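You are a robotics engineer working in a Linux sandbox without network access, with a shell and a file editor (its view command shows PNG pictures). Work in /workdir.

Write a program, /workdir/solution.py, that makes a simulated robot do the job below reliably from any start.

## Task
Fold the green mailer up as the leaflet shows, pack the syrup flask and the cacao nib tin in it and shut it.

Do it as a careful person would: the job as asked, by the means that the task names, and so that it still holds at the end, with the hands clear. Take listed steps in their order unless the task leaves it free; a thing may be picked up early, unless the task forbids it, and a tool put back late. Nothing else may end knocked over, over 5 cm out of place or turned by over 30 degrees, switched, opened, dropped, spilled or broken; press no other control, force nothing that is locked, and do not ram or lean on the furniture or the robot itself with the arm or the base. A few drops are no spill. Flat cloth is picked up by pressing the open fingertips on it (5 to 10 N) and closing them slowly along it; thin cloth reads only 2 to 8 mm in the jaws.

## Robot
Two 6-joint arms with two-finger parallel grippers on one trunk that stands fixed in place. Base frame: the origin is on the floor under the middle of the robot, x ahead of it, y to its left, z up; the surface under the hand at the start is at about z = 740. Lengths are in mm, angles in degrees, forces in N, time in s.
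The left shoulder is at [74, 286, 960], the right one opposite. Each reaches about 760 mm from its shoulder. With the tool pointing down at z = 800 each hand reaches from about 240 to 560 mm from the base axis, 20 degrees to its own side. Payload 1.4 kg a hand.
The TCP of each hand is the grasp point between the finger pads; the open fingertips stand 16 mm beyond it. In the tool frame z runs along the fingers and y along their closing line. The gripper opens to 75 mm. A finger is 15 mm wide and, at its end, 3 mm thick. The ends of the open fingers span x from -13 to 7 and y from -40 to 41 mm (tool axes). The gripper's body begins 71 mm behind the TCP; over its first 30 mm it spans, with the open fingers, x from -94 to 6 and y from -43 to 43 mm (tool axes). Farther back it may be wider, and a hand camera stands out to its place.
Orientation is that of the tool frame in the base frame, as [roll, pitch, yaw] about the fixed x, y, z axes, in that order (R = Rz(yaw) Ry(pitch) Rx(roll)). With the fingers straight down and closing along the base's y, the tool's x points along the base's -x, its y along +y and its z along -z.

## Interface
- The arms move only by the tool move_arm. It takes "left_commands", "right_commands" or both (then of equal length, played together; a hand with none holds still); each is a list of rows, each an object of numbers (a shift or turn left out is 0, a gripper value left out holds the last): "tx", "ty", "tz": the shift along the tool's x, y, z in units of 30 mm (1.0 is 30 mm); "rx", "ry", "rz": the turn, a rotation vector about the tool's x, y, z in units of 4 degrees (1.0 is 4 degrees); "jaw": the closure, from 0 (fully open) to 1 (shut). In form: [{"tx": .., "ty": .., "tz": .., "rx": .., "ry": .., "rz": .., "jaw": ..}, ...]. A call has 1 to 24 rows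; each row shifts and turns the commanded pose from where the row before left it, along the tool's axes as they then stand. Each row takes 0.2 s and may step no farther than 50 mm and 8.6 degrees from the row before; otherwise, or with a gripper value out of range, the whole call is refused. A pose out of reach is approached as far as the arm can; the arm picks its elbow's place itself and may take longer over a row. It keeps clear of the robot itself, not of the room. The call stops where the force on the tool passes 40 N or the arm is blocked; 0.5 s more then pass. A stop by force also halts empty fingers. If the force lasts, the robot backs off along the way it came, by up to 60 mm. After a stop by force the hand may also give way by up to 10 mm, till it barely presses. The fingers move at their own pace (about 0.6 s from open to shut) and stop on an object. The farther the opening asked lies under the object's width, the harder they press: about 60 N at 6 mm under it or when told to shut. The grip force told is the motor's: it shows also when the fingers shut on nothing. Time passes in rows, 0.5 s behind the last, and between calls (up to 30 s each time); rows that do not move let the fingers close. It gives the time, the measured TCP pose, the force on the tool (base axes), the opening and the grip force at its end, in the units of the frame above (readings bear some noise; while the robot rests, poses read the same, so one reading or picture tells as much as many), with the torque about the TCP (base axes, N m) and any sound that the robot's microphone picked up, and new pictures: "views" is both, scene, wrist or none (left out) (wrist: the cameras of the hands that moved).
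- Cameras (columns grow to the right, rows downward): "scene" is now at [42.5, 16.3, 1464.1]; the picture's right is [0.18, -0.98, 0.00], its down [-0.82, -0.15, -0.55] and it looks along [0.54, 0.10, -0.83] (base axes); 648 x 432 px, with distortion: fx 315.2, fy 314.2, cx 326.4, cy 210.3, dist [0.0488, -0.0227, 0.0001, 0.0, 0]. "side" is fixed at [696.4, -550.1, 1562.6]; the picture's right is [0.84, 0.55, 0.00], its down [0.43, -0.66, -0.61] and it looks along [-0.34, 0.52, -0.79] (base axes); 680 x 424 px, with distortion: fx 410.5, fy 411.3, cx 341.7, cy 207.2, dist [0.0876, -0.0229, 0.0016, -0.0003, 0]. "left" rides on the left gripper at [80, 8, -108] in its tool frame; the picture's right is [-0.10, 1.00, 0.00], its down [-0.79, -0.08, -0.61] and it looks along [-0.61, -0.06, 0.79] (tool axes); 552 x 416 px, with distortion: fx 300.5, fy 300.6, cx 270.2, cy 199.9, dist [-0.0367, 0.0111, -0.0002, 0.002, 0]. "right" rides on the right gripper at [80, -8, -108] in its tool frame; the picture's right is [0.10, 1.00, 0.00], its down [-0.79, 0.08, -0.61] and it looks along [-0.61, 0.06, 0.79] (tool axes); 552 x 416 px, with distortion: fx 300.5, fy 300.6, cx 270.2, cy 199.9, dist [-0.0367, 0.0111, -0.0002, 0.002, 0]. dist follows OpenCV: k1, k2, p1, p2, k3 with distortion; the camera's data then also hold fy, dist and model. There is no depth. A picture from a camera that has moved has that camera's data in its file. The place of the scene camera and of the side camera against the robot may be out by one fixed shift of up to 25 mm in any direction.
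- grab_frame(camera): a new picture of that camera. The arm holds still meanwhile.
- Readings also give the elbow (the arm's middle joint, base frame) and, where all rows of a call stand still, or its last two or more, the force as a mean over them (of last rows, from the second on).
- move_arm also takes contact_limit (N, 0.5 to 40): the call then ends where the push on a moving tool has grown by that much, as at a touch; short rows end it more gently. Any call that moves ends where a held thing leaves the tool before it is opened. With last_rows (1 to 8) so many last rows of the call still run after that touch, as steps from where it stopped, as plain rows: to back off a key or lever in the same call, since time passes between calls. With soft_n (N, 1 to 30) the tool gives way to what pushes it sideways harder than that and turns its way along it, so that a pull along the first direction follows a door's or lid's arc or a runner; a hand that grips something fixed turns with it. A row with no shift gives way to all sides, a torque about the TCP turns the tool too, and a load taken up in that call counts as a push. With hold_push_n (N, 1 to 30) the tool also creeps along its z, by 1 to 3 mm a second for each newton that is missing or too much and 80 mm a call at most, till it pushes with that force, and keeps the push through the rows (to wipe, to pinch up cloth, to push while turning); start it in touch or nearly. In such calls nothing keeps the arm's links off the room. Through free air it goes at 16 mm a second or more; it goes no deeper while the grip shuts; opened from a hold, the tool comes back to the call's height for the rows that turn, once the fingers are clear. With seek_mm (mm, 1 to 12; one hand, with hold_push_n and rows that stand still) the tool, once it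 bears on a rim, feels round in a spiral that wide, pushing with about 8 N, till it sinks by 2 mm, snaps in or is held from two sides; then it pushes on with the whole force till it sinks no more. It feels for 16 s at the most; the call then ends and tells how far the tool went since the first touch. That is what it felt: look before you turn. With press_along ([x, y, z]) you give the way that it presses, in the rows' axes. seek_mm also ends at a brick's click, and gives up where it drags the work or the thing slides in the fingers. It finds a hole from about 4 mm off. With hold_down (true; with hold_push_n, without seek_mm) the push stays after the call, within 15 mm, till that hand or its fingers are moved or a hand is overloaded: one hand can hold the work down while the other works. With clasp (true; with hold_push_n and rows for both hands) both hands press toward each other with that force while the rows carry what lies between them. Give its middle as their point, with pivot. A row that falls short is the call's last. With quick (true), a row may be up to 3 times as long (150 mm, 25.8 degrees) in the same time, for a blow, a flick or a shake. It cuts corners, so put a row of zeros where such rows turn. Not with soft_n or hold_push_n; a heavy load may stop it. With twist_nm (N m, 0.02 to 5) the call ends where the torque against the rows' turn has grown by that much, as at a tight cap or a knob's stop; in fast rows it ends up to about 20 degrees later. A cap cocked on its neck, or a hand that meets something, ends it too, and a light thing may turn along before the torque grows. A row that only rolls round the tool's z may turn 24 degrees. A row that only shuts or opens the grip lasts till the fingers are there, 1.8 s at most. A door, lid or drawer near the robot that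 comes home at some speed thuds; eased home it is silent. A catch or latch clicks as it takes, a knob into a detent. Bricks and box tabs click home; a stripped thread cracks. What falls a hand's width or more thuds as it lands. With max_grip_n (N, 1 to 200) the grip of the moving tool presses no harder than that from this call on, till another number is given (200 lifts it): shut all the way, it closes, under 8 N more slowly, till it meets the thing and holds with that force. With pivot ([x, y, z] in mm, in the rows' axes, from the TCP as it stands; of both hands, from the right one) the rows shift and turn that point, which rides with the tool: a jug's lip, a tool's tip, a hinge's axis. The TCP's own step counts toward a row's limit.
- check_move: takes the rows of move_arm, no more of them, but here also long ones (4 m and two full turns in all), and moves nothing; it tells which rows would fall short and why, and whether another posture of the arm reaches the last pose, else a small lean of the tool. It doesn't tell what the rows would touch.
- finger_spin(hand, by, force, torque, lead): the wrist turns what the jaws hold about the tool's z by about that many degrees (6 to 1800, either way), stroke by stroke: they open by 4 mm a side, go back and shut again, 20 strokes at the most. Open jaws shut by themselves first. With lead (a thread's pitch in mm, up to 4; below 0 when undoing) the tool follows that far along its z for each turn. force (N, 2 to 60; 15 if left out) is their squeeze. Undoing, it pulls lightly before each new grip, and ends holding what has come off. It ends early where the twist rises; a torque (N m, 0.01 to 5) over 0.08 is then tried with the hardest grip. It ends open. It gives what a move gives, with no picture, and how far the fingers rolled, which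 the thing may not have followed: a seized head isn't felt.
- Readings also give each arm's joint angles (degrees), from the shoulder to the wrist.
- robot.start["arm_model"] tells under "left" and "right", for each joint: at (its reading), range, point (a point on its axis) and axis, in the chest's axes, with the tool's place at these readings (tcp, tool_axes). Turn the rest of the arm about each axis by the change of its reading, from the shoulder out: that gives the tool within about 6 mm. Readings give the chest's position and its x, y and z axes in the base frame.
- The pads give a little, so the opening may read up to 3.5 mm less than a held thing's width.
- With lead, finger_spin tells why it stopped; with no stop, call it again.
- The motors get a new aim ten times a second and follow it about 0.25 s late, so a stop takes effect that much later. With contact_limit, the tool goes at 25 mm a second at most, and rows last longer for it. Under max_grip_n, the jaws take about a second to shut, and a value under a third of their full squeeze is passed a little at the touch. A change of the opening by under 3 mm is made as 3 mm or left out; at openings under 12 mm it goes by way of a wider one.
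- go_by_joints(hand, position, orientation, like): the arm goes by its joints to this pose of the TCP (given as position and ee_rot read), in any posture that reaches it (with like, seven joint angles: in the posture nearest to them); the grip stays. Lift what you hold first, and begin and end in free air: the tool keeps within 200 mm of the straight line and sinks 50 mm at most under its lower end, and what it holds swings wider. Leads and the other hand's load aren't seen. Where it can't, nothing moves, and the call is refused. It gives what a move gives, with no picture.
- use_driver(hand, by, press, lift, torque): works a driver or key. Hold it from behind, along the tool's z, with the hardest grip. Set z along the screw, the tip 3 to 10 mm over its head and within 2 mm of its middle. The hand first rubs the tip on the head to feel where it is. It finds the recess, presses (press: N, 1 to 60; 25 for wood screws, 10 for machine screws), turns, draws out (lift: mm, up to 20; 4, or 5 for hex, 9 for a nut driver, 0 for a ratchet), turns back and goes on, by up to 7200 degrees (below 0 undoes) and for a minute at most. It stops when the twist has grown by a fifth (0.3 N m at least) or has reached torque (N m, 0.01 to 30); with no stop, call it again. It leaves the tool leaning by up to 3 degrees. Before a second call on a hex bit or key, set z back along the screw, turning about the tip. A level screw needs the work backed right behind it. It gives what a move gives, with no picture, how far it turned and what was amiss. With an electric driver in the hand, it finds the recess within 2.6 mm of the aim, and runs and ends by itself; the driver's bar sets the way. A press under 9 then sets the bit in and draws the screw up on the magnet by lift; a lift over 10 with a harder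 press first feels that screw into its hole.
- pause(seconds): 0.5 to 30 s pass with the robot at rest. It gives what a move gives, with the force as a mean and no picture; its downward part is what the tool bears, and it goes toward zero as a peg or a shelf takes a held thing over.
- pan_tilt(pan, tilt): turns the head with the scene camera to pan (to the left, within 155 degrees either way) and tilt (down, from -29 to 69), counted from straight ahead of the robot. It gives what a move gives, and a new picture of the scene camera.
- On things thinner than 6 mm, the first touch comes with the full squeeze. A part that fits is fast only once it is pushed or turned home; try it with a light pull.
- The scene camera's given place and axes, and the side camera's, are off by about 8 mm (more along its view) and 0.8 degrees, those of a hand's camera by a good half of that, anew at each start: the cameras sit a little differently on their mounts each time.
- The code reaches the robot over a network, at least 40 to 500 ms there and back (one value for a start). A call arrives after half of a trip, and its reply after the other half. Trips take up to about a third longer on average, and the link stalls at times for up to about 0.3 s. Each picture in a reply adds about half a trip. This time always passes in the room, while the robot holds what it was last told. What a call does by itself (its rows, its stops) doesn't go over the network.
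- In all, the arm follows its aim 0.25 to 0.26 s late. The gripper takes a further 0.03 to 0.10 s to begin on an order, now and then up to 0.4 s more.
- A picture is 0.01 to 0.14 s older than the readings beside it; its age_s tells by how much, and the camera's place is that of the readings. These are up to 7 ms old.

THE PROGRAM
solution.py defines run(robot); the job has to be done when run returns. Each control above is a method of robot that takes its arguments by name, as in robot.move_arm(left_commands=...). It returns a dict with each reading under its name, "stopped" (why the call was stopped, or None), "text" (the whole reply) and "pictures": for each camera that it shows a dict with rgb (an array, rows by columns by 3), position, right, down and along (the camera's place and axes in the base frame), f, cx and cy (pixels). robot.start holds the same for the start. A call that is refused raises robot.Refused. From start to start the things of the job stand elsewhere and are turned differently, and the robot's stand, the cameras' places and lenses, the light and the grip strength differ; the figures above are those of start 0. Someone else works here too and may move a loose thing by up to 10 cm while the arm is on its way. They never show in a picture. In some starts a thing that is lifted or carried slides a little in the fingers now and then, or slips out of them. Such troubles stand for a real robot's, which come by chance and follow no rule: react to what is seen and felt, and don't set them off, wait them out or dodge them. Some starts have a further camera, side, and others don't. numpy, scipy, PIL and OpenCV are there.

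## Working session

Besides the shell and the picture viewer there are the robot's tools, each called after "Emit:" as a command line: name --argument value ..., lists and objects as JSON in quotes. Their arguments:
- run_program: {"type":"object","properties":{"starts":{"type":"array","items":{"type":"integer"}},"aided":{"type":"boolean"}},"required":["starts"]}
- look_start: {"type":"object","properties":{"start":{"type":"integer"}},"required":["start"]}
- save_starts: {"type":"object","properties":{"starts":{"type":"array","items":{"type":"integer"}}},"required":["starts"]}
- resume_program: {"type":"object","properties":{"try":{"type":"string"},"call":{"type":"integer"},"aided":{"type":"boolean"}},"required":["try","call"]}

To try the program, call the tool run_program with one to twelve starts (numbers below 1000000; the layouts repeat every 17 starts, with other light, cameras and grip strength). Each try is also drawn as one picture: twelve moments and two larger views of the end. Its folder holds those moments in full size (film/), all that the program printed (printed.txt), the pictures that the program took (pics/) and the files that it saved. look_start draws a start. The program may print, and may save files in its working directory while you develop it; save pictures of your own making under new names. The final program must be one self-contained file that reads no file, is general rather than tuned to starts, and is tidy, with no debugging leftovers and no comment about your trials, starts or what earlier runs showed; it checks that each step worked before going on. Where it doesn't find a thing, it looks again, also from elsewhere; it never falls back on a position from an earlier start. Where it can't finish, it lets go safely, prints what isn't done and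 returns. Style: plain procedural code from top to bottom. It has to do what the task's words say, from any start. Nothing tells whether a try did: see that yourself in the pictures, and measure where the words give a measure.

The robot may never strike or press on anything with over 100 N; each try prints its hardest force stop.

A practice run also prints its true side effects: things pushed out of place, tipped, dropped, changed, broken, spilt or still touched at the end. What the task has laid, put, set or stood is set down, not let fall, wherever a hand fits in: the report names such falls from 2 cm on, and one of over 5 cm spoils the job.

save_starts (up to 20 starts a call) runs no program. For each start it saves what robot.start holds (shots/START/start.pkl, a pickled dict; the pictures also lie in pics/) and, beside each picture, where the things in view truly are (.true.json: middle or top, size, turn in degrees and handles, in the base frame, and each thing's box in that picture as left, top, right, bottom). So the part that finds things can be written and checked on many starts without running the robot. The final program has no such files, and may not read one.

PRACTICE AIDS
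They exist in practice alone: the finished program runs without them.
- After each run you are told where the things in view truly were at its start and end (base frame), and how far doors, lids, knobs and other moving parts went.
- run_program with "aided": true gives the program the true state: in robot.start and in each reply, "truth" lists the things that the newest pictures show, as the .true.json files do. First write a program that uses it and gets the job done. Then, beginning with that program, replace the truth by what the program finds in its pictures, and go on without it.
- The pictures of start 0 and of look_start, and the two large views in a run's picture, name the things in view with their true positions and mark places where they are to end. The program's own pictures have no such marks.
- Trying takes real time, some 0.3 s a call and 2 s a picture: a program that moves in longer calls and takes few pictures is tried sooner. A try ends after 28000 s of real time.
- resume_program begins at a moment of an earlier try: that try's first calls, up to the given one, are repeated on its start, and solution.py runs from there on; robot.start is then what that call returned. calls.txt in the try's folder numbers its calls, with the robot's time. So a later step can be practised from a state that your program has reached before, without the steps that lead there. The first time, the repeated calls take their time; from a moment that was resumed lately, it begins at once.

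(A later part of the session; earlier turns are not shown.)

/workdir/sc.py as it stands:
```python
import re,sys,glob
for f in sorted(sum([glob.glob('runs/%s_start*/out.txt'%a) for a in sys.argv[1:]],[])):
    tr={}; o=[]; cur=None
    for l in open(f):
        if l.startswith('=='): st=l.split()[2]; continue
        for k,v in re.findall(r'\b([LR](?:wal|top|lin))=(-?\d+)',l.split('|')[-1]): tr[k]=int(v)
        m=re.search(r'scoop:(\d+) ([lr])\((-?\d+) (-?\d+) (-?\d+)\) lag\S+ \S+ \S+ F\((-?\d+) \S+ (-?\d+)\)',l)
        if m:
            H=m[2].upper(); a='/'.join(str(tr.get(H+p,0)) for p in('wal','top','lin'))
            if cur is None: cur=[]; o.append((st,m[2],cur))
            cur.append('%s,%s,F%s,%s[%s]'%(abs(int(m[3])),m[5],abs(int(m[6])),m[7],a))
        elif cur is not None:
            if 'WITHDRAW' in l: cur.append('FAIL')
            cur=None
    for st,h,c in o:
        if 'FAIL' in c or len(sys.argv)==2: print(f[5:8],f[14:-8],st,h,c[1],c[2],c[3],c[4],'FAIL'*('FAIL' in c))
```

```bash
cd /workdir && sed -n 500,1021p job.py
```

```text
    def on_top(y, z, down=0, inward=0):
        return at((-74, t * y, z), R, (0, -t * inward, -down), finger(R, (0, t, 0), 24, -5))

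    go('left', on_top(y, 100), gap=24)
    go('left', on_top(y, 78), on_top(y, 70, 4), step=8)
    S['folds'][end] = 80  # dev
    go('left', on_top(42, 68, 5, .5), on_top(26, 66, 5, .5), step=8)
    S['folds'][end] = 68
    go('left', *(shifted(here('left'), [0, 0, z]) for z in (8, 34)), step=12)


def rail(hand, x, z, down=0, inward=0, y=0, yaw=-90, roll=0, back=0):
    """The slanted edges of the fingers laid level across a side of the mailer."""
    s = -side(hand)
    return at((s * x, y, z), rot(0, roll) @ ori(hand, yaw, 47), (-s * inward, back, -down), (-5, 0, 0))


def lift_rails():
    x, y, z = local(here('left'))[0]
    go('left', rail('left', -x, z + 3, 2, y=y), step=6)
    go('left', rail('left', -x, 100, y=y), rail('left', 120, 125, yaw=-60), step=20)


def bear_on_ears():
    """Lay both left fingers on the tops of the left ears and press harder bit by bit; gives the y aimed at.
    So loaded, the walls tend to tip over to one end together, which a push the other way prevents."""
    def on_ears(z, down=0):
        return rail('left', 72, z, down, y=y, roll=2.5, back=S['prop'] * down / 17)

    y = S['rail'] - 3
    go('left', rail('left', 120, 125, yaw=-60), rail('left', 72, 98, y=y), gap=75)
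    for k in range(3):
        go('left', on_ears(82), on_ears(75), on_ears(70, 8), step=6)
        touch = local(here('left'))[0][1]
        if abs(touch - S['rail']) < 2.6 or k == 2:
            break
        y -= .8 * (touch - S['rail'])
    for down in (11, 14, 17):
        go('left', on_ears(70, down), rest=1)
        drift = local(here('left'))[0][1] - touch - 1
        if abs(drift) > 2.5:
            S['prop'] -= np.clip(.25 * drift, -2, 2)
        if abs(drift) > 5:
            lift_rails()
            raise Setback('an end wall has given way')
    return y


def stand_end_walls():
    """On the ears, the fingers close till both end walls are nearly upright: any farther, and a lining lands on
    them; less far, and it lands on the ears. A roll of the hand evens the two walls out."""
    y = bear_on_ears()
    S['folds'].update(front=82, back=80)
    gap, rise = 46, -1.2
    for k in range(7):
        x, z = np.interp(gap, [20, 50], [69, 72]), np.interp(gap, [20, 50], [58.5, 66])
        roll = np.clip(-57 * rise / (gap + 6), -11, 11)
        goal = rail('left', x, z, 17, 1.5, y - .4 * (rise + 1.2), roll=roll, back=S['prop'])
        go('left', goal, step=.8, gap=gap, gradual=True, rest=1)
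        folds = survey(scan=ENDS)
        back, front = (folds[end] - S['upright'] for end in ENDS)
        if max(abs(back), abs(front)) < 1.8 or back < -18 or front < -13:
            break
        gap = np.clip(gap + max(-8 if k else -11, .95 * (front + back)), 19, 50)
        rise = np.clip(rise + .6 * (front - back), -7, 7)
    if max(abs(back), abs(front)) > 2.7:
        lift_rails()
        S['rail'] = np.clip(S['rail'] + np.clip(.5 * (front - back), -4, 4), -3, 11)
        raise Setback('the end walls do not stand upright')


def wrapping(hand, lean, x, z, inward=0, down=0, gap=58):
    s, R = -side(hand), rot(0, 20) @ pad(hand, lean)
    return at((s * x, -14, z), R, (-s * inward, 0, -down), finger(R, (s, 0, -.5), gap))


def astride(hand, z, down=0, x=90):
    return at((-side(hand) * x, -8, z), rot(0, 19) @ pad(hand, 0), (0, 0, -down))


def wall_names(hand):
    return [hand + part for part in (' wall', ' top', ' lining')]


def rolled(hand):
    """A side wall stays upright only with its tabs in their slots."""
    survey(scan=wall_names(hand))
    if S['folds'][hand + ' wall'] > 80:
        S['folds'].update(dict.fromkeys(wall_names(hand), 90))
    return S['folds'][hand + ' wall'] > 80


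def wrap(hand):
    """One finger stands the side wall up while the other rolls its lining over the ears; then they squeeze it."""
    G = lambda *f: S['folds'].update(zip(wall_names(hand), f), **{hand + ' front ear': 90, hand + ' back ear': 90})  # dev
    G(85, 0, 0)  # dev
    go(hand, wrapping(hand, 66, 170, 40), wrapping(hand, 62, 125, 50, 1), step=15, gap=58, gradual=True)
    G(90, 45, 10)  # dev
    near(hand, wrapping(hand, 52, 99, 54, 2.5, 1.5), step=12, mask=(1, 0, 1))
    G(90, 97, 25)  # dev
    go(hand, wrapping(hand, 25, 98, 56, 2, 3), wrapping(hand, 0, 98, 55, 0, 4), step=12)
    if local(here(hand))[0][2] > 64:
        S['upright'] -= 1
        raise Setback('the ' + hand + ' lining has caught on an end wall')
    G(90, 90, 68)  # dev
    go(hand, wrapping(hand, 0, 97, 35, 0, 4, 46), wrapping(hand, 0, 96, 13, 0, 3, 35), step=6, gap=35, gradual=True)
    near(hand, wrapping(hand, 0, 96, 13, 0, 1, 35), mask=(0, 1, 1), tries=2)
    held = slack(shifted(S['aim'][hand], 5 * side(hand) * S['box'][1][:, 0]))._replace(point=np.zeros(3))
    S['folds'].update(dict.fromkeys(wall_names(hand) + [hand + ' front ear', hand + ' back ear'], 90))
    go(hand, held, gap=0, gradual=True, step=4, max_grip_n=200, rest=4)


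def clear_of_wall(hand):
    return at((-side(hand) * 150, -10, 130), ori(hand, -30, 35))


def sink_tabs(hand):
    """Squeezed, the tabs are over their slots: the fingers press down and ease off till the lining slides."""
    held = S['aim'][hand]
    for _ in range(2):
        if opening(hand) > 10.5:
            go(hand, held, gap=0, rest=6)
    if not 5 < opening(hand) < 13:
        go(hand, held, gap=50, rest=2)
        raise Setback('the ' + hand + ' wall does not close')
    held = held._replace(push=vec(0, 0, -21, 0, 0, 0))
    insist(hand, held, step=8)
    for grip in (13, 9, 6):
        insist(hand, held, gap=0, max_grip_n=grip, rest=4)
    go(hand, astride(hand, 15), gap=30, max_grip_n=200, rest=2)
    go(hand, astride(hand, 110), clear_of_wall(hand))


def seat_wall(hand):
    """Press on a rolled wall's top, which clicks its tabs home."""
    def on_top(z, down=0):
        return rail(hand, 66, z, down, y=-3, yaw=-86)

    go(hand, clear_of_wall(hand), on_top(100), gap=0)
    go(hand, on_top(78), on_top(72, 24), step=8, rest=1)
    go(hand, on_top(76), on_top(100), clear_of_wall(hand))


def roll_wall(hand):
    """Roll a side wall over and lock it, till both its tabs have clicked."""
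    clicks, stays = S['clicks'], False
    for _ in range(3):
        if stays:
            go(hand, astride(hand, 110), gap=48)
            near(hand, astride(hand, 60), astride(hand, 15), step=15, mask=(0, 1, 1), tries=1)
            go(hand, S['aim'][hand], gap=0, max_grip_n=200, rest=4)
        else:
            go(hand, wrapping(hand, 55, 250, 110, gap=20), wrapping(hand, 66, 235, 32, gap=20), gap=20)
            wrap(hand)
        sink_tabs(hand)
        stays = rolled(hand)
        if stays:
            seat_wall(hand)
            if S['clicks'] >= clicks + 2:
                break
            stays = rolled(hand)
    return stays


def close_right_wall():
    ears = [f'left {end} ear' for end in ENDS]
    folds = survey_at_home(*ears, scan=[*ENDS, *wall_names('right')])
    if folds['right wall'] > 80:
        seat_wall('right')
        park('right')
        return rolled('right')
    splayed = [end for end, ear in zip(ENDS, ears) if folds[ear] < 80]
    if splayed or min(folds[end] for end in ENDS) < 62:
        hold('right')
        for end in splayed:
            sweep_ear('left', end)
            survey(*ears, scan=ENDS)
        go('left', rail('left', 120, 125, yaw=-60))
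        for end in ENDS:
            if S['folds'][end] < 62:
                draw_wall(end)
        unhold('right')
        go('right', wrapping('right', 20, 130, 175), wrapping('right', 45, 215, 165))
        survey(scan=ENDS)
    stand_end_walls()
    done = roll_wall('right')
    go('left', rail('left', 68, 62, 6, 2), rail('left', 56, 64, 4, 2), step=6)
    go('left', rail('left', 60, 100), rail('left', 150, 130, yaw=-40))
    park(*HANDS)
    return done


def close_left_wall():
    survey_at_home(*ENDS, 'left front ear', 'left back ear', scan=wall_names('left'))
    if S['folds']['left wall'] > 80:
        seat_wall('left')
        park('left')
        return rolled('left')
    go('right', astride('right', 120), astride('right', 36), gap=44)
    go('right', astride('right', 36), gap=0, max_grip_n=200, rest=3)
    go('right', astride('right', 36, 12))
    for _ in range(3):
        if S['folds']['left wall'] > 28:
            break
        raise_door('left', (60, 64, 60, 2.5), (85, 60, 58, 2.5))
        go('left', *(on_door('left', *k) for k in ((60, 66, 58, 1), (40, 76, 60, 0), (35, 175, 60, 0))), step=20)
        survey(scan=['left wall'])
    done = S['folds']['left wall'] > 28 and roll_wall('left')
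    go('right', astride('right', 36), gap=44, rest=2)
    go('right', astride('right', 125))
    park(*HANDS)
    if done:
        S['folds'].update(dict.fromkeys([*ENDS, *wall_names('left')], 90))
    return done


# ---------------------------------------------------------------- packing

def in_mailer(name):
    """Whether an item's colour shows inside the mailer. A label covers most of the flask, and its shaded side has
    the colour of the tin."""
    view = scene_view()
    inside = np.zeros(view.green.shape, np.uint8)
    cv2.fillConvexPoly(inside, np.int32(block(view, vec(165, 105, 50), S['place'])), 1)
    seen = cv2.findNonZero(cv2.morphologyEx(item_mask(view, name) & inside, cv2.MORPH_OPEN, np.ones((2, 2), np.uint8)))
    share = .1 if name == 'syrup flask' else .4
    return seen is not None and len(seen) > share * cv2.contourArea(block(view, ITEMS[name], S['place']))


def pick(name):
    """Take an item across its width; gives the hand."""
    place = locate(name)
    hand = hand_for(place)
    if norm(from_shoulder(hand, place)) > 460 or abs(local(box_frame(place))[0][0]) < 230:
        slide_item(name, place)
        place = locate(name)

    def over(z):
        p = vec(*place[:2], TABLE + z)
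        turns = [rot(2, place[2] + k) @ ori(hand, 90, 15) for k in (0, 180)]
        return spot((p, min(turns, key=lambda R: abs(ik(hand, (vec(*p[:2], TABLE), R))[0][5] + 20))))

    go(hand, *swing(hand, over(110)), over(55), gap=75)
    seen = find_item(wrist_view(hand), name)
    if seen is None or norm(seen[:2] - place[:2]) > 22 or abs((seen[2] - place[2] + 90) % 180 - 90) > 10:
        raise Setback('the ' + name + ' is not where it was')
    place[:2] += .65 * (seen[:2] - place[:2])
    near(hand, over(35), over(8), step=15, tolerance=2, mask=(1, 1, 0))
    if here(hand).p[2] > TABLE + 17:
        raise Setback('the fingers did not get down beside the ' + name)
    go(hand, S['aim'][hand], gap=0, max_grip_n=25, rest=5)
    if not 46 < opening(hand) < 57:
        raise Setback('the ' + name + ' is not in the fingers')
    return hand


def pack(name):
    survey_at_home()
    if name in S['packed'] and in_mailer(name):
        return True
    hand = pick(name)
    origin, height = S['aim'][hand], here(hand).p[2] - TABLE
    floor = CARD + sum(ITEMS[below][2] for below in S['packed'] if below != name)

    def inside(z, down=0, x=0):
        return at((-side(hand) * x, 5 - z * .14, height + floor + z + 3), ori(hand, 90, 15, 8), (0, 0, -down))

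    S['packed'] = list(dict.fromkeys(S['packed'] + [name]))
    try:
        go(hand, shifted(origin, [0, 0, 45]))
        go(hand, *swing(hand, inside(45 - floor, 0, 210)))
        survey()
        go(hand, inside(96 - floor, 0, 180), inside(96 - floor))
        bias = near(hand, inside(15), tolerance=3, step=20, mask=(1, 1, 0))
        go(hand, shifted(inside(-1, 2), bias), step=8)
        if lag(hand, inside(0))[2] < -20 or opening(hand) < 46:
            raise Setback('the ' + name + ' did not get down into the mailer')
    except Setback as setback:
        if opening(hand) > 46 and 'left the tool' not in str(setback):
            go(hand, shifted(S['aim'][hand], [0, 0, TABLE + 115 - S['aim'][hand].p[2]]))
            go(hand, *swing(hand, shifted(origin, [0, 0, 100])), shifted(origin, [0, 0, 25]))
            go(hand, origin, step=8)
        raise
    go(hand, slack(S['aim'][hand]), gap=60, rest=3)
    go(hand, inside(100 - floor), inside(130 - floor, 0, 215))
    park(hand)
    return in_mailer(name)


# ---------------------------------------------------------------- the lid

WINGS = 'left wing', 'right wing'


def crease_wings():
    """Both hands pinch the wings and bend them forward, in turn far past square."""
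    def on_wing(hand, angle, out=0):
        grip = vec(-side(hand) * (118 + out), 183.6 + out * .7, CARD / 2), rot(0, -90) @ ori(hand, 90, 52)
        S['folds'][hand + ' wing'] = angle  # dev
        return at(*compose(panel(hand + ' wing', {'back': 90, hand + ' wing': angle}), grip))

    angles = {h: S['folds'][h + ' wing'] for h in HANDS}
    go_both(lambda h: swing(h, on_wing(h, angles[h], 54)), gap=50)
    go_both(lambda h: on_wing(h, angles[h]), step=20)
    go_both(lambda h: on_wing(h, angles[h]), gap=0, max_grip_n=200, rest=2)
    if not all(.8 < opening(h) < 5 for h in HANDS):
        raise Setback('a wing is not in the fingers')
    set_place((385, 0, -90))
    for turns in (((25, 25), (50, 45), (82, 45), (116, 45)), ((85, 52), (60, 60), (60, 88), (60, 116)),
                  ((60, 88), (60, 60))):
        go_both(lambda h: [on_wing(h, pair[HANDS.index(h)]) for pair in turns], step=15)
    go_both(lambda h: on_wing(h, 60), gap=30, rest=1)
    go_both(lambda h: on_wing(h, 60, 44))
    S['folds'].update(dict.fromkeys(WINGS, 60))


def squeeze_wings():
    """Astride the lid, the fingers press both wings flat against it, from where they spring back to square."""
    def astride_lid(hand, x, front, gap, inward=0):
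        s = -side(hand)
        p, R = compose(panel('lid', {'back': 90}), (vec(s * x, 187.6, front), rot(0, -90) @ ori(hand, 90, 65)))
        return at(p, R, (-s * inward, 0, 0), finger(R, (0, -1, 0), gap))

    def path(*stops):
        return lambda h: [astride_lid(h, *stop) for stop in stops]

    go_both(lambda h: swing(h, astride_lid(h, 170, 70, 54)) + [astride_lid(h, 150, 38, 54)], gap=54)
    go_both(path((112, 38, 54)), step=15)
    S['folds'].update(dict.fromkeys(WINGS, 100))  # dev
    go_both(path((96, 41, 54, 2), (74, 42, 54, 4)), step=8)
    S['folds'].update(dict.fromkeys(WINGS, 172))  # dev
    go_both(path((54, 33, 40, 3), (45, 21, 24, 1.5), (41, 5, 6)), step=5, gap=0, gradual=True, max_grip_n=200, rest=2)
    S['folds'].update(dict.fromkeys(WINGS, 93))
    go_both(path((48, 25, 28), (80, 42, 54)), step=10, gap=54, gradual=True)
    go_both(path((170, 40, 54)))


def fold_wings():
    folds = survey_at_home(scan=WINGS)
    if min(folds[name] for name in WINGS) < 50:
        crease_wings()
        folds = survey(scan=WINGS)
    for _ in range(2):
        if 50 <= min(folds[name] for name in WINGS) < 88:
            squeeze_wings()
            folds = survey(scan=WINGS)
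    park(*HANDS)
    return min(folds[name] for name in WINGS) > 85


def lid_from_side():
    """The lid's angle; from above, a lid that is ajar looks shut."""
    go('left', *swing('left', at((-190, 10, 130), ori('left', 90, 45))), gap=75)
    S['folds'] = folds = fit_mailer(wrist_view('left'), S['place'], S['folds'], scan=['lid', 'tuck'])[1]
    if folds['lid'] > 62:
        folds['tuck'] = 180 - folds['lid']
    park('left')
    return folds['lid']


def crease_tuck():
    """The hand pinches the tuck flap and bends it forward, tipping the mailer back to have room for the turn."""
    def on_tuck(tilt, angle, out=0, back=0, down=0, moment=0, lid=0):
        folds, tip_back = {'back': 90, 'lid': lid + tilt / 10, 'tuck': angle}, rot(0, -tilt)
        grip = vec(40 + out / 2, 269.3 + out, CARD / 2), rot(0, -90) @ ori('right', 90, 28, out / 5)
        pose = compose((vec(0, 58, 0) - tip_back @ [0, 58, 0], tip_back), compose(panel('tuck', folds), grip))
        S['folds'].update(folds)  # dev
        return at(*pose, (0, back, -down), twist=(moment, 0, 0))

    def let_go(angle, lid):
        go('right', on_tuck(0, angle, lid=lid), gap=40, rest=1)
        away = on_tuck(0, angle, 45, lid=lid)
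        go('right', away, shifted(away, 130 * S['box'][1][:, 0]))
        S['folds'].update(tuck=angle, lid=lid)

    if S['why']:
        survey(scan=['lid', 'tuck'])
        if lid_from_side() < 36 and S['folds']['tuck'] > 54:
            return True
    folds = survey_at_home()
    lid, angle = np.clip(folds.get('lid', 0), 0, 30), np.clip(folds.get('tuck', 0), 0, 60)
    go('right', *swing('right', on_tuck(0, angle, 55, lid=lid)), gap=50)
    go('right', on_tuck(0, angle, lid=lid), step=20)
    pinch('right', on_tuck(0, angle, lid=lid))
    go('right', on_tuck(12, max(20, angle), 0, .2, 5, 90), on_tuck(25, 60, 0, -.6, 4.5, 200), step=15)
    if lag('right', S['aim']['right'])[2] > 7:
        go('right', on_tuck(12, 35, 0, 0, 0, 90), on_tuck(0, 20), step=15)
        let_go(20, lid)
        raise Setback('the tuck flap has slid in the fingers')
    go('right', on_tuck(35, 95, 0, -.6, 4.5, 290), step=15)
    go('right', on_tuck(42, 119, 0, -1, 4.5, 350), step=15)
    go('right', on_tuck(32, 95, 0, -1, 3, 200), on_tuck(15, 72, 0, -.3, 3, 80), on_tuck(0, 58, 0, 0, 2, lid=lid),
       step=15)
    let_go(58, lid)
    return survey(scan=['tuck'])['tuck'] > 53


def tuck_in():
    """One finger bends the tuck flap under, the other bears on the lid; so held, the flap is led in behind the
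    front wall."""
    def on_flap(lid, tuck, turn, gap, back=0, down=0, lean=55, r=42):
        folds, R = {'back': 90, 'lid': lid, 'tuck': tuck}, rot(0, turn) @ ori('right', 90, lean)
        S['folds'].update(folds)  # dev
        return at(on('tuck', folds, (-3, 235.3 + r, 0)), R, (0, back, -down), finger(R, (0, -1, 0), gap, 5))

    def press_home():
        if lag('right', S['aim']['right'])[2] < -2.5:
            make_up(['right'], 2.5, 1, (0, 0, 1))

    ajar, tuck, axes = np.clip(S['folds']['lid'], 0, 36), np.clip(S['folds']['tuck'], 50, 85), S['box'][1]
    over = shifted(on_flap(ajar, tuck, ajar - 20, 68, r=50), [0, 0, 14])
    go('right', on_flap(ajar, tuck, 10, 68)._replace(p=over.p + axes @ [45, -20, 35]),
       shifted(over, axes @ [10, 0, 15]), over, gap=68)
    go('right', on_flap(ajar + 1, tuck + 2, ajar - 22, 68, -.3, .8, r=50),
       on_flap(ajar + 7, 88, ajar - 24, 68, .4, 2.4, r=44), step=8)
    go('right', on_flap(ajar + 7, 113, ajar - 26, 68, .8, 3.8), step=8)
    press_home()
    wedge = on_flap(ajar + 8, 115, ajar - 26, 46, 0, 3)
    insist('right', wedge, step=8, gap=46, gradual=True, rest=1)
    press_home()
    off = axes.T @ lag('right', wedge, (0, 1, 1))
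    arc = [shifted(on_flap(lid, 116, lid - 35, 46, -1.2, 3, 55 - lid / 4), -axes @ rot(0, lid - ajar - 8) @ off)
           for lid in (20, 32, 44, 54, 63) if lid > ajar + 12]
    track('right', *arc, step=10)
    p, R = local(tip('right'))
    rear = p + R @ finger(R, (0, 1, 0), 46, 5)

    def on_lid(gap, turn, y, z, down):
        Q = rot(0, turn) @ ori('right', 90, 42)
        return at((rear[0], rear[1] + y, z), Q, (0, -.8, -down), finger(Q, (0, 1, 0), gap, 5))

    S['folds'].update(lid=70, tuck=103)  # dev
    insist('right', on_lid(53, 14, -1, rear[2] - 3, 4.5), step=6, gap=53, gradual=True)
    insist('right', on_lid(66, -8, -3, rear[2] - 8, 4.5), step=6, gap=66, gradual=True)
    S['folds'].update(lid=83, tuck=96)


def shut_lid():
    def on_lid(z, down=0):
        R = rot(0, -12) @ ori('right', 90, 42)
        return at((-3, -22, z), R, (0, -.8, -down), finger(R, (0, 1, 0), 66, 5))

    if S['why']:
        survey(scan=['lid', 'tuck'])
        lid_from_side()
    if S['folds']['lid'] < 62:
        survey_at_home()
        tuck_in()
    else:
        go('right', *swing('right', on_lid(150)), on_lid(110), gap=66)
    go('right', on_lid(79, 5), on_lid(69, 12), step=8)
    S['folds'].update(lid=90, tuck=90)
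    down = local(here('right'))[0][2] < 82
    go('right', on_lid(76), on_lid(150))
    park('right')
    tucked = survey('tuck')['tuck'] > 70
    return lid_from_side() > 84 and tucked and down


# ---------------------------------------------------------------- the job

def withdraw():
    """Open the fingers, draw the hands back along them and take them out of the way, the last one moved first."""
    clear = 965 if 'lid' in S['folds'] else 905
    for h in sorted(HANDS, key=lambda hand: hand not in S['moved']) * 2:
        held = spot(tip(h))
        if held.p[2] < 900 or abs(held.p[1]) < 300:
            grips = opening(h) > .8 and S['reply'][h + '_grasp_force'] > 4
            insist(h, held, step=15)
            insist(h, held, gap=min(75, opening(h) + 20) if grips else None, max_grip_n=200, rest=2)
            insist(h, shifted(held, vec(0, 0, 15) - 60 * held.R[:, 2] * [.5, 1, 1]), step=20)
            insist(h, shifted(S['aim'][h], [0, 0, max(0, clear - S['aim'][h].p[2])]))
        if not parked(h):
            insist(h, *swing(h, parking(h)))
        reseat(h)


def attempt(step, *arguments):
    """Try a step till its own check says that it is done."""
    S['why'] = ''
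    for _ in range(5):
        try:
            S['stops'] = 0
            if step(*arguments):
                return True
            S['why'] = 'its check failed'
        except Setback as setback:
            S['why'] = str(setback)
            withdraw()
    return False


STEPS = [('finding the mailer', measure_arms),
         ('making room round the flask', clear_item, 'syrup flask'),
         ('making room round the tin', clear_item, 'cacao nib tin'),
         ('raising the front and back wall', raise_end_walls),
         ('setting the mailer straight', straighten, (376, 0, -90), (10, 20, 4)),
         ('folding the left ears in', fold_ears, 'left'),
         ('folding the right ears in', fold_ears, 'right'),
         ('creasing the right wall', crease_right_wall),
         ('rolling the right wall over', close_right_wall),
         ('rolling the left wall over', close_left_wall),
         ('packing the flask', pack, 'syrup flask'),
         ('packing the tin', pack, 'cacao nib tin'),
         ('folding the wings', fold_wings),
         ('folding the tuck flap', crease_tuck),
         ('shutting the lid', shut_lid)]


def run(robot):
    begin(robot)
    S.update(folds={}, packed=[], why='')
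    # the angle that the end walls are stood at, the hand's y on their ears and its push along y there
    S.update(upright=86.7, rail=3, prop=-.3)
    S['mount'] = {h: compose(invert(reading(h)), camera_pose(robot.start['pictures'][h])) for h in HANDS}
    for k, (_, step, *arguments) in enumerate(STEPS):
        if not attempt(step, *arguments):
            withdraw()
            print('Not done:', ', '.join(what for what, *_ in STEPS[k:]) + '.', S['why'])
            return
    print('The mailer is folded, packed and shut.')
```

```bash
cd /workdir && cat /tmp/sc.py; cat hooks/lift.py; cat harness.py; cat mk.py; cat sm.sh; ls runs | tail -40; sed -n '/^def scoop/,/^def lift_blank/p' bak/061/job.py
```

```text
import glob,re,sys
for d in sorted(sum((glob.glob('/workdir/runs/%s_start*'%a) for a in sys.argv[1:]),[])):
    out=[];st=None;seq=[]
    L=[l for l in open(d+'/out.txt')]
    for i,l in enumerate(L):
        if l.startswith('== STAGE'): st=l.split()[2]
        m=re.search(r'scoop:(\d+) (\w)\((\S+) (\S+) (\S+)\) lag\((\S+) (\S+) (\S+)\) F\((\S+) (\S+) (\S+)\)',l)
        if m: seq.append((int(m[1]),abs(int(m[3])),int(m[5]),int(m[8]),int(m[11])))
        elif seq:
            base=seq[0][0]; s=''
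            for k,(n,x,z,lz,fz) in enumerate(seq):
                if k%5==1: s+=' [%d F%d'%(z,fz)
                if k%5==3: s+=' %d'%z
                if k%5==4: s+=' >%d,%d]'%(x,z)
            out.append(st+':'+s); seq=[]
    print(d.split('/')[-1][:3],d[-3:],' | '.join(out)[:230])

LIFT=26


import pickle, time, zlib, base64, sys, traceback
np.set_printoptions(precision=0, suppress=True, linewidth=250)
LAY=[(317,-108),(377,31),(287,2),(391,127),(297,15),(353,101),(321,-153),(277,-43),(375,32),(372,40),(376,-27),(455,-57),(361,14),(423,70),(329,-63),(365,48),(284,-37)]
CAP=1400; LOG=[]; CALLS=[0]; TRUE={}; SEEN={}; REC=[]; PICS=[0]
NAME={'front wall':'front','back wall':'back','lid':'lid','tuck flap':'tuck'}
for h_ in HANDS:
    for a_,b_ in (('outer wall','wall'),('wall top','top'),('inner wall','lining'),('front ear','front ear'),('back ear','back ear'),('lid wing','wing')): NAME[h_+' '+a_]=h_+' '+b_
def short(n): return n if ' ' not in n else n[0].upper()+''.join(w[0] for w in n.split()[1:]) if 'ear' in n else n[0].upper()+n.split()[1][:3]
def log(*a):
    with open('out.txt','a') as f: f.write(' '.join(str(x) for x in a)+'\n')
def iv(v): return '('+' '.join('%d'%round(x) for x in v)+')'
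class Spy:
    def __init__(s,r): s.r=r; s.start=r.start
    def __getattr__(s,n):
        f=getattr(s.r,n)
        if n=='Refused': return f
        def g(**k):
            o=f(**k); CALLS[0]+=1
            if o.get('t',0)>s.start['t']+CAP: raise SystemError('time cap')
            for t in o.get('truth',[]):
                if 'now' in t and t['name'][13:] in NAME: TRUE[NAME[t['name'][13:]]]=round(t['now'])
                elif t['name']=='green mailer': TRUE['box']=iv([*t['centre'],t['yaw'],t['tilt']])
                elif t['name'] in ITEMS: TRUE[t['name'][:5]]=iv([*t['centre'],t['yaw'],t['tilt']])
            if n=='go_by_joints':
                h=k['hand']; log(CALLS[0],'t%.0f'%o['t'],'RESEAT',h,*['%s %s'%(iv(reading(h,r)[0]-S['command'][h][0]),iv(rlog(reading(h,r)[1]@S['command'][h][1].T))) for r in (S['reply'],o)],o['stopped'])
            return o
        return g
def changes():
    o=['%s=%s'%(short(k),v) for k,v in TRUE.items() if v!=SEEN.get(k,0) and (isinstance(v,str) or abs(v-SEEN.get(k,0))>1)]
    SEEN.update({k:v for k,v in TRUE.items() if isinstance(v,str) or abs(v-SEEN.get(k,0))>1}); return ' '.join(o)
def caller():
    f=sys._getframe(2)
    while f and f.f_code.co_name in ('g','moved','move','go','go_both','play','play_on','near','make_up','pinches','rolled','<dictcomp>','track','insist','press_home','survey_at_home','pinch','<listcomp>','<lambda>','survey','survey_','scene_view','<genexpr>','wrist_view','find_item_'): f=f.f_back
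    return '%s:%d'%(f.f_code.co_name,f.f_lineno-OFFSET)
play_=play
def play(spots,jaws,options):
    n=CALLS[0]; aims={h:path[-1] for h,path in spots.items()}
    try: play_(spots,jaws,options)
    finally:
        if CALLS[0]>n: moved(aims,S['reply'])
def moved(k,o):
    parts=[]; B=S.get('box',(np.zeros(3),np.eye(3)))
    for h in HANDS:
        if h in k:
            p=here(h).p; d=B[1].T@(k[h].p-p)
            parts.append('%s%s lag%s F%s o%.0f'%(h[0],iv(B[1].T@(p-B[0])),iv(d),iv(B[1].T@vec(*o[h+'_ft_force'])),o[h+'_opening']))
            if 'sink_tabs' in caller(): parts[-1]=parts[-1][:parts[-1].rindex(' o')]+' o%.1f g%.0f'%(o[h+'_opening'],o[h+'_grasp_force'])
            if 'stand_end' in caller() or 'bear_on' in caller(): parts.append('stay %.1f '%S['prop']+'roll %.1f/%.1f'%tuple(np.degrees(np.arcsin((B[1].T@R)[2,1]*np.sign((B[1].T@R)[1,1]))) for R in (here(h).R,k[h].R)))
    log(CALLS[0],'t%.0f'%o['t'],caller(),*parts,'|',changes(),*['!! '+str(o[x])[:150] for x in ('heard','stopped') if o.get(x)],*(['!! SHORT '+re.search(r'\w+ hand out of reach.*',o['text'])[0][:260]] if 'as far as the arm can' in o['text'] else []))
lid_=lid_from_side
def lid_from_side():
    r=lid_(); log(CALLS[0],'  SIDE',round(r),'true',TRUE.get('lid'),TRUE.get('tuck'),'place',iv(REC[-1]['out'][0]),'amiss %.2f'%LAST[0]); return r
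survey_,fit_,find_item_,attempt_,calibrate_,withdraw_,run_=survey,fit_mailer,find_item,attempt,calibrate,withdraw,run
LAST=[None]
def fit_mailer(view,place,folds,free=(),scan=()):
    r=fit_(view,place,folds,free,scan); LAST[0]=r[2]
    REC.append(dict(call=CALLS[0],pose=view.pose,known=np.packbits(view.known>.5),place=place,folds=dict(folds),free=tuple(free),scan=tuple(scan),out=r,true=dict(TRUE),picture={k:v for k,v in view.picture.items() if k!='rgb'},jpg=cv2.imencode('.png',view.picture['rgb'])[1] if r[2]>9 else None))
    return r
def survey(*free,**k):
    t=time.process_time(); who=caller()
    try: return survey_(*free,**k)
    finally:
        names=list(dict.fromkeys([*k.get('scan',()),*free]))
        log(CALLS[0],'  SURVEY',who,iv(S['place']),'true',TRUE.get('box'),'amiss %.2f'%LAST[0],*['%s %.0f/%s'%(short(n),S['folds'].get(n,0),TRUE.get(n)) for n in names],'cpu %.1f'%(time.process_time()-t),'|',changes())
def find_item(view,name):
    r=find_item_(view,name); log(CALLS[0],'  ITEM',name,None if r is None else iv(r),'true',TRUE.get(name[:5])); return r
def calibrate(views,tips,*a):
    t=time.process_time(); r=calibrate_(views,tips,*a)
    log('  CAL',[len(v) for v in views.values()],[len(v) for v in tips.values()],iv(S['place']),'true',TRUE.get('box'),'cpu %.1f'%(time.process_time()-t)); return r
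def withdraw():
    log('  WITHDRAW',S['why'])
    for c in ('side','scene'):
        if c in S['robot'].start['pictures'] or c in S.get('cameras',()): S['robot'].grab_frame(camera=c)
    log(CALLS[0],'   ',changes()); withdraw_()
def plain(x):
    if isinstance(x,Spot): return ('Spot',*x)
    if isinstance(x,dict): return {k:plain(v) for k,v in x.items()}
    return x
def unplain(x):
    if isinstance(x,tuple) and x and isinstance(x[0],str) and x[0]=='Spot': return Spot(*x[1:])
    if isinstance(x,dict): return {k:unplain(v) for k,v in x.items()}
    return x
home_=survey_at_home; DONE=[]
def survey_at_home(*a,**k):
    global HOME
    key=TRUE0[0]
    if key in SHOVE and STAGE[0]-1==SHOVE[key][0] and not DONE:
        DONE.append(1); survey(*a,**k); keep=HOME; HOME=vec(*SHOVE[key][1]); log('  SHOVE',HOME)
        try: fetch_mailer()
        finally: HOME=keep
    return home_(*a,**k)
TRUE0=[None]
STAGE=[0]; FIRST=[0]
def attempt(step,*a):
    k=STAGE[0]; STAGE[0]+=1
    if k<FIRST[0] or k>UPTO: return True
    if k==FIRST[0] and ST:
        FRESH=dict(S)
        S.update(unplain(STATE[0]['S'])); TRUE.update(STATE[0]['true']); SEEN.update(TRUE); CALLS[0]=STATE[0]['calls']; S['reply']={**STATE[0]['reply'],'pictures':{}}; S.update(upright=FRESH['upright'],prop=FRESH['prop'])
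    S.setdefault('cameras',list(S['robot'].start.get('pictures',{})))
    state=dict(S=plain({x:v for x,v in S.items() if x not in('robot','reply')}),true=TRUE,calls=CALLS[0],stage=k,reply={x:v for x,v in S['reply'].items() if x not in('pictures','truth')})
    open('s%d.state'%k,'w').write(base64.b64encode(zlib.compress(pickle.dumps(state))).decode())
    log('== STAGE',k,step.__name__,*a,'call',CALLS[0],'t',S['reply']['t'],'real %.0f'%(time.time()-T0))
    def tried(*a):
        r=step(*a); log('== RESULT',k,step.__name__,r,'|',' '.join('%s=%s'%(short(n),v) for n,v in TRUE.items() if v)); return r
    try: return attempt_(tried,*a)
    finally: pickle.dump(REC,open('rec.pkl','wb'))
STATE=[]; T0=time.time()
def run(robot):
    spy=Spy(robot)
    for t in robot.start.get('truth',[]):
        if t['name']=='green mailer': TRUE0[0]=min(range(17),key=lambda j:norm(vec(*LAY[j])-t['centre'][:2]))
    if ST:
        states=[pickle.loads(zlib.decompress(base64.b64decode(s))) for s in ST]
        STATE.append(min(states,key=lambda s:sum(norm(vec(*s['reply'][h+'_joint angles'])-robot.start[h+'_joint angles']) for h in HANDS if h+'_joint angles' in robot.start)+abs(s['reply']['t']-robot.start['t'])))
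        FIRST[0]=STATE[0]['stage']; spy.start={**STATE[0]['reply'],'pictures':{h:dict(position=[0,0,0],right=[1,0,0],down=[0,1,0],along=[0,0,1]) for h in HANDS}}
    try: run_(spy)
    except Exception:
        log('CRASH',traceback.format_exc()); print('CRASH')
    log('== END t',S['reply']['t'],'real %.0f'%(time.time()-T0))
"""python3 mk.py [final] | [upto=K] [runs/xxx/sK.state ...]"""
import sys,py_compile
parts=[''.join(l for l in open(f) if not l.rstrip().endswith('# dev')) for f in ('arms.py','cams.py','mailer.py','eyes.py','job.py')]
src=''.join(parts)
if sys.argv[1:]!=['final']:
    upto=[int(a[5:]) for a in sys.argv[1:] if a.startswith('upto=')] or [99]
    off=''.join(parts[:4]).count('\n')
    src+='\nSHOVE=%s'%([a[6:] for a in sys.argv[1:] if a.startswith('shove=')] or ['{}'])[0]
    src+='\nOFFSET=%d; UPTO=%d\nST=%r\n'%(off,upto[0],[open(a).read() for a in sys.argv[1:] if a.endswith('.state')])+open('harness.py').read()+''.join(open(a[5:]).read() for a in sys.argv[1:] if a.startswith('hook='))
    open('job_built.py','w').write(parts[4])
open('solution.py','w').write(src); py_compile.compile('solution.py',doraise=True); print(src.count('\n'),'lines')
#!/bin/bash
for d in runs/$1_start*; do echo "--- ${d#*start}: $(grep -E '^== STAGE' $d/out.txt | awk '{printf "%s:%s ", $3, $(NF-4)}') $(awk '/^== STAGE/{s=$3} /WITHDRAW/{$1="";printf "[%s%s] ",s,substr($0,1,45)} /^== RESULT/{if($5!="True")printf "[%s %s] ",s,$5} /SHORT|CRASH/{printf "[%s %s %s] ",s,$3,"SHORT/CRASH"}' $d/out.txt)"; done
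052_start102
052_start151
052_start177
052_start178
052_start179
052_start180
052_start182
052_start183
052_start185
052_start186
052_start187
052_start190
053_start151
054_start151
055_start151
056_start151
057_start151
058_start185
059_start185
060_start102
061_start191
061_start192
061_start193
061_start194
061_start195
061_start196
061_start197
061_start198
061_start199
061_start200
061_start201
061_start202
062_start193
062_start196
062_start203
062_start204
063_start193
064_start102
064_start177
064_start186
def scoop(hand):
    """Get a fingertip under the flat side wall: lift its edge by friction, which leaves it ajar, then slide in."""
    s = -side(hand)

    def edge(lean, x, z, inward=0, up=0):
        R = pad(hand, lean, 5, 10)
        return at((s * x, -5, z), R, (-s * inward, 0, up), finger(R, (s, 0, -.5), 40, 5))

    go(hand, edge(12, 245, 110), edge(12, 244, 20), gap=40)
    for _ in range(4):
        go(hand, edge(12, 243, -2, 0, -2.5), step=5)
        z = local(here(hand))[0][2]
        go(hand, edge(12, 236, z, 2, -2.5), edge(12, 236, z, 3.5, -2.5), edge(12, 236, z, 3),
           edge(12, 235, z + 16, 3, 1), step=4)
        go(hand, edge(12, 235, z + 16), edge(12, 250, z + 18), edge(30, 246, z + 10), edge(30, 244, z + 1, 0, -2.5),
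           step=12)
        go(hand, edge(30, 236, z + 1, 3.5, -2.5), edge(55, 235, z + 2, 3.5, -2), edge(55, 221, z + 2, 2.5, -1), step=5)
        if abs(local(here(hand))[0][0]) < 228:
            return go(hand, edge(55, 215, z + 2, 2.5, -1))
        go(hand, edge(55, 252, z + 8), edge(12, 250, 20), step=12)
    raise Setback('the ' + hand + ' finger did not get under the side wall')


def lift_blank():
```

```bash
cd /workdir && python3 /tmp/sc.py 050 051 052 061 062 064; cat mailer.py; cat st.sh
```

```text
050 102 3: [1 F6 1 >219,3] | 7: [2 F7 1 >217,3] | 9: [0 F6 1 >219,2]
050 129 3: [2 F6 2 >223,3] | 7: [2 F7 2 >221,2] | 9: [1 F5 2 >221,3]
050 137 3: [0 F6 2 >221,3] | 7: [0 F5 1 >218,3] | 9: [1 F6 2 >221,4]
050 140 3: [2 F8 3 >220,3] | 7: [1 F6 2 >218,3] | 9: [1 F5 1 >219,3]
050 142 3: [1 F4 2 >221,3] | 7: [1 F7 2 >219,3] | 9: [0 F5 1 >220,1]
050 143 3: [1 F7 2 >218,3] | 7: [1 F6 2 >219,3] | 9: [1 F7 2 >218,3]
050 144 3: [1 F5 2 >220,4] | 7: [1 F6 1 >220,3] | 9: [1 F8 2 >220,4]
050 148 3: [1 F5 1 >221,2] | 7: [1 F7 1 >219,2] | 9: [0 F7 2 >221,3]
050 149 3: [1 F6 2 >219,4] | 7: [1 F7 2 >219,3] | 9: [1 F3 2 >233,3] [1 F7 2 >232,3] [1 F7 1 >232,3] [1 F8 1 >232,3] | 9: [1 F5 1 >221,2]
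050 150 3: [2 F8 2 >219,3] | 7: [1 F7 2 >218,3] | 9: [2 F7 3 >236,4] [2 F7 2 >234,4] [2 F6 2 >234,4] [2 F7 3 >223,4]
050 151 3: [0 F8 3 >220,5] | 7: [1 F4 2 >219,5]
050 152 3: [2 F6 3 >220,4] | 7: [2 F8 3 >218,4] | 9: [1 F6 2 >220,3]
051 102 3: [1 F7 1 >219,3] | 7: [1 F4 2 >216,3]
051 149 3: [1 F6 2 >220,4] | 7: [1 F5 2 >218,4] | 9: [1 F7 2 >221,3]
051 151 3: [1 F7 3 >221,5]
051 171 3: [1 F6 2 >220,4] | 7: [0 F7 2 >219,3] | 9: [1 F7 2 >216,3]
051 172 3: [1 F8 2 >220,3] | 7: [1 F7 3 >220,4] | 9: [1 F6 2 >219,4]
051 173 3: [1 F6 2 >220,4] | 7: [1 F6 2 >220,3] | 9: [1 F7 2 >220,3]
051 174 3: [2 F8 3 >220,3] | 7: [1 F6 1 >218,2] | 9: [0 F5 1 >220,2]
051 175 3: [0 F4 1 >218,3] | 7: [1 F2 1 >218,3] | 9: [1 F7 2 >221,4]
051 176 3: [1 F6 2 >218,3] | 7: [1 F5 2 >218,3] | 9: [1 F7 2 >221,2]
051 181 3: [0 F5 1 >222,3] | 7: [0 F6 1 >221,3] | 9: [1 F5 1 >217,2]
051 184 3: [1 F6 1 >220,3] | 7: [0 F5 1 >219,3] | 9: [1 F5 1 >222,2]
051 186 3: [2 F8 3 >223,5] | 7: [3 F9 4 >221,5] | 9: [0 F6 1 >233,3] [1 F6 2 >224,3]
052 102 3: [1 F6 1 >219,2] | 7: [1 F3 1 >219,4] | 9: [0 F8 1 >234,3] [0 F7 1 >233,3] [0 F8 0 >234,3] [0 F5 1 >233,3] | 9: [-1 F5 0 >234,3] [0 F6 0 >234,3] [0 F4 0 >225,2]
052 151 3: [0 F6 2 >220,5] | 7: [0 F6 2 >220,5] | 9: [1 F5 2 >221,3]
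052 177 3: [1 F6 2 >221,4] | 7: [1 F7 2 >220,3] | 9: [1 F5 2 >234,4] [1 F6 2 >231,4] [1 F6 2 >231,4] [2 F6 2 >230,4] | 9: [2 F5 2 >218,3]
052 178 3: [1 F4 1 >222,3] | 7: [0 F7 1 >219,2] | 9: [1 F6 2 >221,4]
052 179 3: [1 F6 2 >219,4] | 7: [1 F5 2 >219,4] | 9: [1 F8 2 >234,4] [1 F6 2 >220,3]
052 180 3: [1 F6 1 >221,2] | 7: [1 F6 1 >216,1] | 9: [0 F5 1 >223,3]
052 182 3: [1 F5 1 >219,3] | 7: [1 F7 2 >220,3] | 9: [1 F5 2 >221,3]
052 183 3: [0 F4 2 >218,3] | 7: [0 F5 1 >219,4] | 9: [2 F6 1 >221,3]
052 185 3: [1 F7 3 >220,5] | 7: [1 F6 3 >218,5]
052 186 3: [2 F8 3 >232,4] [2 F10 3 >230,4] [2 F11 3 >229,4] [2 F8 3 >229,5] | 3: [2 F8 3 >234,4] [2 F7 3 >231,4] [2 F8 3 >231,4] [2 F8 3 >222,4] | 7: [3 F8 4 >221,5] | 9: [0 F7 1 >224,3]
052 187 3: [1 F6 1 >223,2] | 7: [1 F4 1 >220,1] | 9: [1 F7 1 >218,3]
052 190 3: [1 F5 3 >221,5] | 7: [2 F7 3 >221,5] | 9: [2 F6 2 >220,3]
061 191 3: [2 F7 2 >219,3] | 7: [1 F6 2 >216,3] | 9: [1 F5 2 >219,3]
061 192 3: [1 F7 2 >221,3] | 7: [1 F6 1 >218,3] | 9: [1 F5 1 >218,3]
061 193 3: [2 F7 2 >221,3] | 7: [2 F7 2 >218,3] | 9: [1 F6 2 >219,2]
061 194 3: [2 F8 3 >221,4] | 7: [2 F9 3 >218,4] | 9: [2 F8 2 >220,3]
061 195 3: [1 F6 2 >218,4] | 7: [1 F5 2 >219,3] | 9: [0 F7 1 >220,3]
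061 196 3: [1 F5 2 >221,3] | 3: [0 F6 1 >219,3]
061 197 3: [2 F8 2 >219,2] | 7: [2 F9 2 >218,2] | 9: [1 F7 2 | 9: [1 F6 2 >220,3]
061 198 3: [1 F6 2 >222,4] | 7: [1 F5 2 >219,4] | 9: [1 F5 1 >221,2]
061 199 3: [1 F6 1 >223,3] | 7: [1 F8 2 >221,3] | 9: [1 F5 2 >221,4]
061 200 3: [0 F5 2 >220,3] | 7: [1 F6 1 >217,3] | 9: [1 F5 2 >221,3]
061 201 3: [2 F7 2 >219,3] | 7: [1 F6 2 >219,4] | 9: [1 F6 1 >218,2]
061 202 3: [1 F7 2 >219,4] | 7: [1 F5 2 >216,5] | 9: [1 F6 2 >219,3]
062 193 3: [1 F7 14 >220,2] | 7: [1 F6 13 >217,2] | 9: [1 F5 17 >234,4] [2 F7 18 >234,4] [1 F4 17 >233,4] [1 F2 16 >218,6] | 9: [2 F4 18 >219,7] | 9: [2 F4 19 >238,4] [2 F4 19 >220,8] | 9: [2 F4 20 >219,9] | 9: [2 F4 20 >235,5] [2 F4 20 >
062 196 3: [1 F5 13 >222,3] | 7: [1 F6 12 >220,3] | 9: [1 F6 12 >221,4]
062 203 3: [1 F6 12 >232,4] [1 F6 11 >222,4] | 7: [3 F6 15 >218,5]
062 204 3: [0 F4 11 >218,2] | 7: [0 F6 12 >219,2] | 9: [1 F5 13 >218,2]
064 102 3: [2 F6 13 >235,3] [1 F6 13 >233,3] [1 F7 13 >232,3] [1 F7 13 >231,3] | 3: [1 F6 14 >233,4] [1 F6 13 >218,2]
064 177 3: [2 F6 14 >235,4] [2 F6 13 >232,3] [2 F7 14 >231,4] [3 F6 15 >229,4] | 3: [2 F6 14 >234,4] [2 F7 13 >231,4] [2 F6 14 >228,4] [2 F8 14 >227,4] | 3: [2 F9 14 >234,3] [2 F8 14 >232,4] [2 F8 14 >230,4] [2 F7 14 >227,4] | 3: [2 F6 13
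064 186 3: [2 F7 14 >232,4] [3 F9 14 >229,4] [2 F8 14 >224,4] [2 F11 13 >221,4] | 3: [2 F6 14 >232,4] [2 F7 14 >227,4] [2 F8 13 >223,4] [2 F7 14 >220,4] | 3: [2 F6 14 >231,4] [2 F7 14 >228,4] [2 F6 14 >225,5] [2 F7 14 >221,4] | 3: [2 F7 1


# ---------------------------------------------------------------- the mailer

# each panel's parent, a point of its crease, the way it extends from there and its corners, in the flat blank
PANELS = {
    'base': (None, (0, 0), (0, 0), [(-93.2, -56.5), (93.2, -56.5), (93.2, 56.5), (-93.2, 56.5)]),
    'front': ('base', (0, -56.5), (0, -1), [(-90, -124.6), (90, -124.6), (90, -56.5), (-90, -56.5)]),
    'back': ('base', (0, 56.5), (0, 1), [(-90, 56.5), (90, 56.5), (90, 125.6), (-90, 125.6)]),
    'lid': ('back', (0, 125.6), (0, 1), [(-82, 125.6), (82, 125.6), (82, 235.3), (-82, 235.3)]),
    'tuck': ('lid', (0, 235.3), (0, 1), [(-77.7, 235.3), (77.7, 235.3), (77.7, 283), (72, 293), (60, 297.3),
                                         (-60, 297.3), (-72, 293), (-77.7, 283)])}
for which in HANDS:
    for part, parent, corners in (
            (' wall', 'base', [(93.2, 57.2), (93.2, -57.2), (162.3, -57.2), (162.3, 57.2)]),
            (' top', which + ' wall', [(162.3, 53.2), (162.3, -53.2), (169, -53.2), (169, 53.2)]),
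            (' lining', which + ' top', [(169, 53.2), (169, -53.2), (236.5, -50.8), (236.5, 50.8)]),
            (' front ear', 'front', [(90, -58.8), (90, -122.5), (120, -121), (143, -108), (143, -59.5)]),
            (' back ear', 'back', [(90, 58.8), (90, 122.5), (120, 121), (143, 108), (143, 59.5)]),
            (' wing', 'lid', [(82, 127), (82, 229), (142.5, 207.5), (142.5, 174), (125, 148.7), (104, 133)])):
        PANELS[which + part] = (parent, (-side(which) * corners[0][0], 0), (-side(which), 0),
                                [(-side(which) * x, y) for x, y in corners])


def panel(name, folds):
    """The pose that takes the flat blank to where this panel is, given the angles of the creases."""
    parent, point, way, _ = PANELS[name]
    if parent is None:
        return np.zeros(3), np.eye(3)
    point, R = vec(*point, CARD / 2), rv(vec(way[1], -way[0], 0) * folds.get(name, 0))
    return compose(panel(parent, folds), (point - R @ point, R))


def on(name, folds, point):
    p, R = panel(name, folds)
    return p + R @ vec(*point)


def cut_sides(name):
    """The sides of a panel that are cut edges, not creases."""
    corners = np.array(PANELS[name][3])
    creases = [(point, way) for key, (parent, point, way, _) in PANELS.items() if parent and name in (key, parent)]
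    pairs = [[k, (k + 1) % len(corners)] for k in range(len(corners))]
    return [pair for pair in pairs if all(abs((corners[pair] - point) @ way).max() > .1 for point, way in creases)]


CUTS = {name: cut_sides(name) for name in PANELS}
SLOTS = np.array([[(x * u, y * v, CARD) for u, v in ((85.3, 17.5), (90, 17.5), (90, 41), (85.3, 41))]
                  for x in (1, -1) for y in (1, -1)])


def ori(hand, yaw=0, out=0, back=0):
    """Fingers down in the mailer's axes: yaw 0 has the camera to the front, 90 to the hand's own side;
    the hand leans out to that side and back toward the robot."""
    s = side(hand)
    return rv([back, -s * out, 0]) @ rot(2, 90 - s * yaw) @ DOWN


def at(p, R, push=(0, 0, 0), point=(0, 0, 0), twist=(0, 0, 0)):
    """A spot given in the mailer's axes."""
    axes = S['box'][1]
    return spot(compose(S['box'], (vec(*p), R)), axes @ vec(*push), point, axes @ vec(*twist))


def local(pose):
    return compose(invert(S['box']), pose)
#!/bin/bash
# st.sh run first last [width]
awk -v a="== STAGE $2 " -v b="== STAGE $(( $3 + 1 )) " 'index($0,a){p=1} index($0,b){p=0} p{print}' runs/$1/out.txt | sed 's/stand_end_walls/sew/; s/amiss/am/; s/cpu [0-9.]*//; s/  */ /g' | cut -c1-${4:-175}
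```

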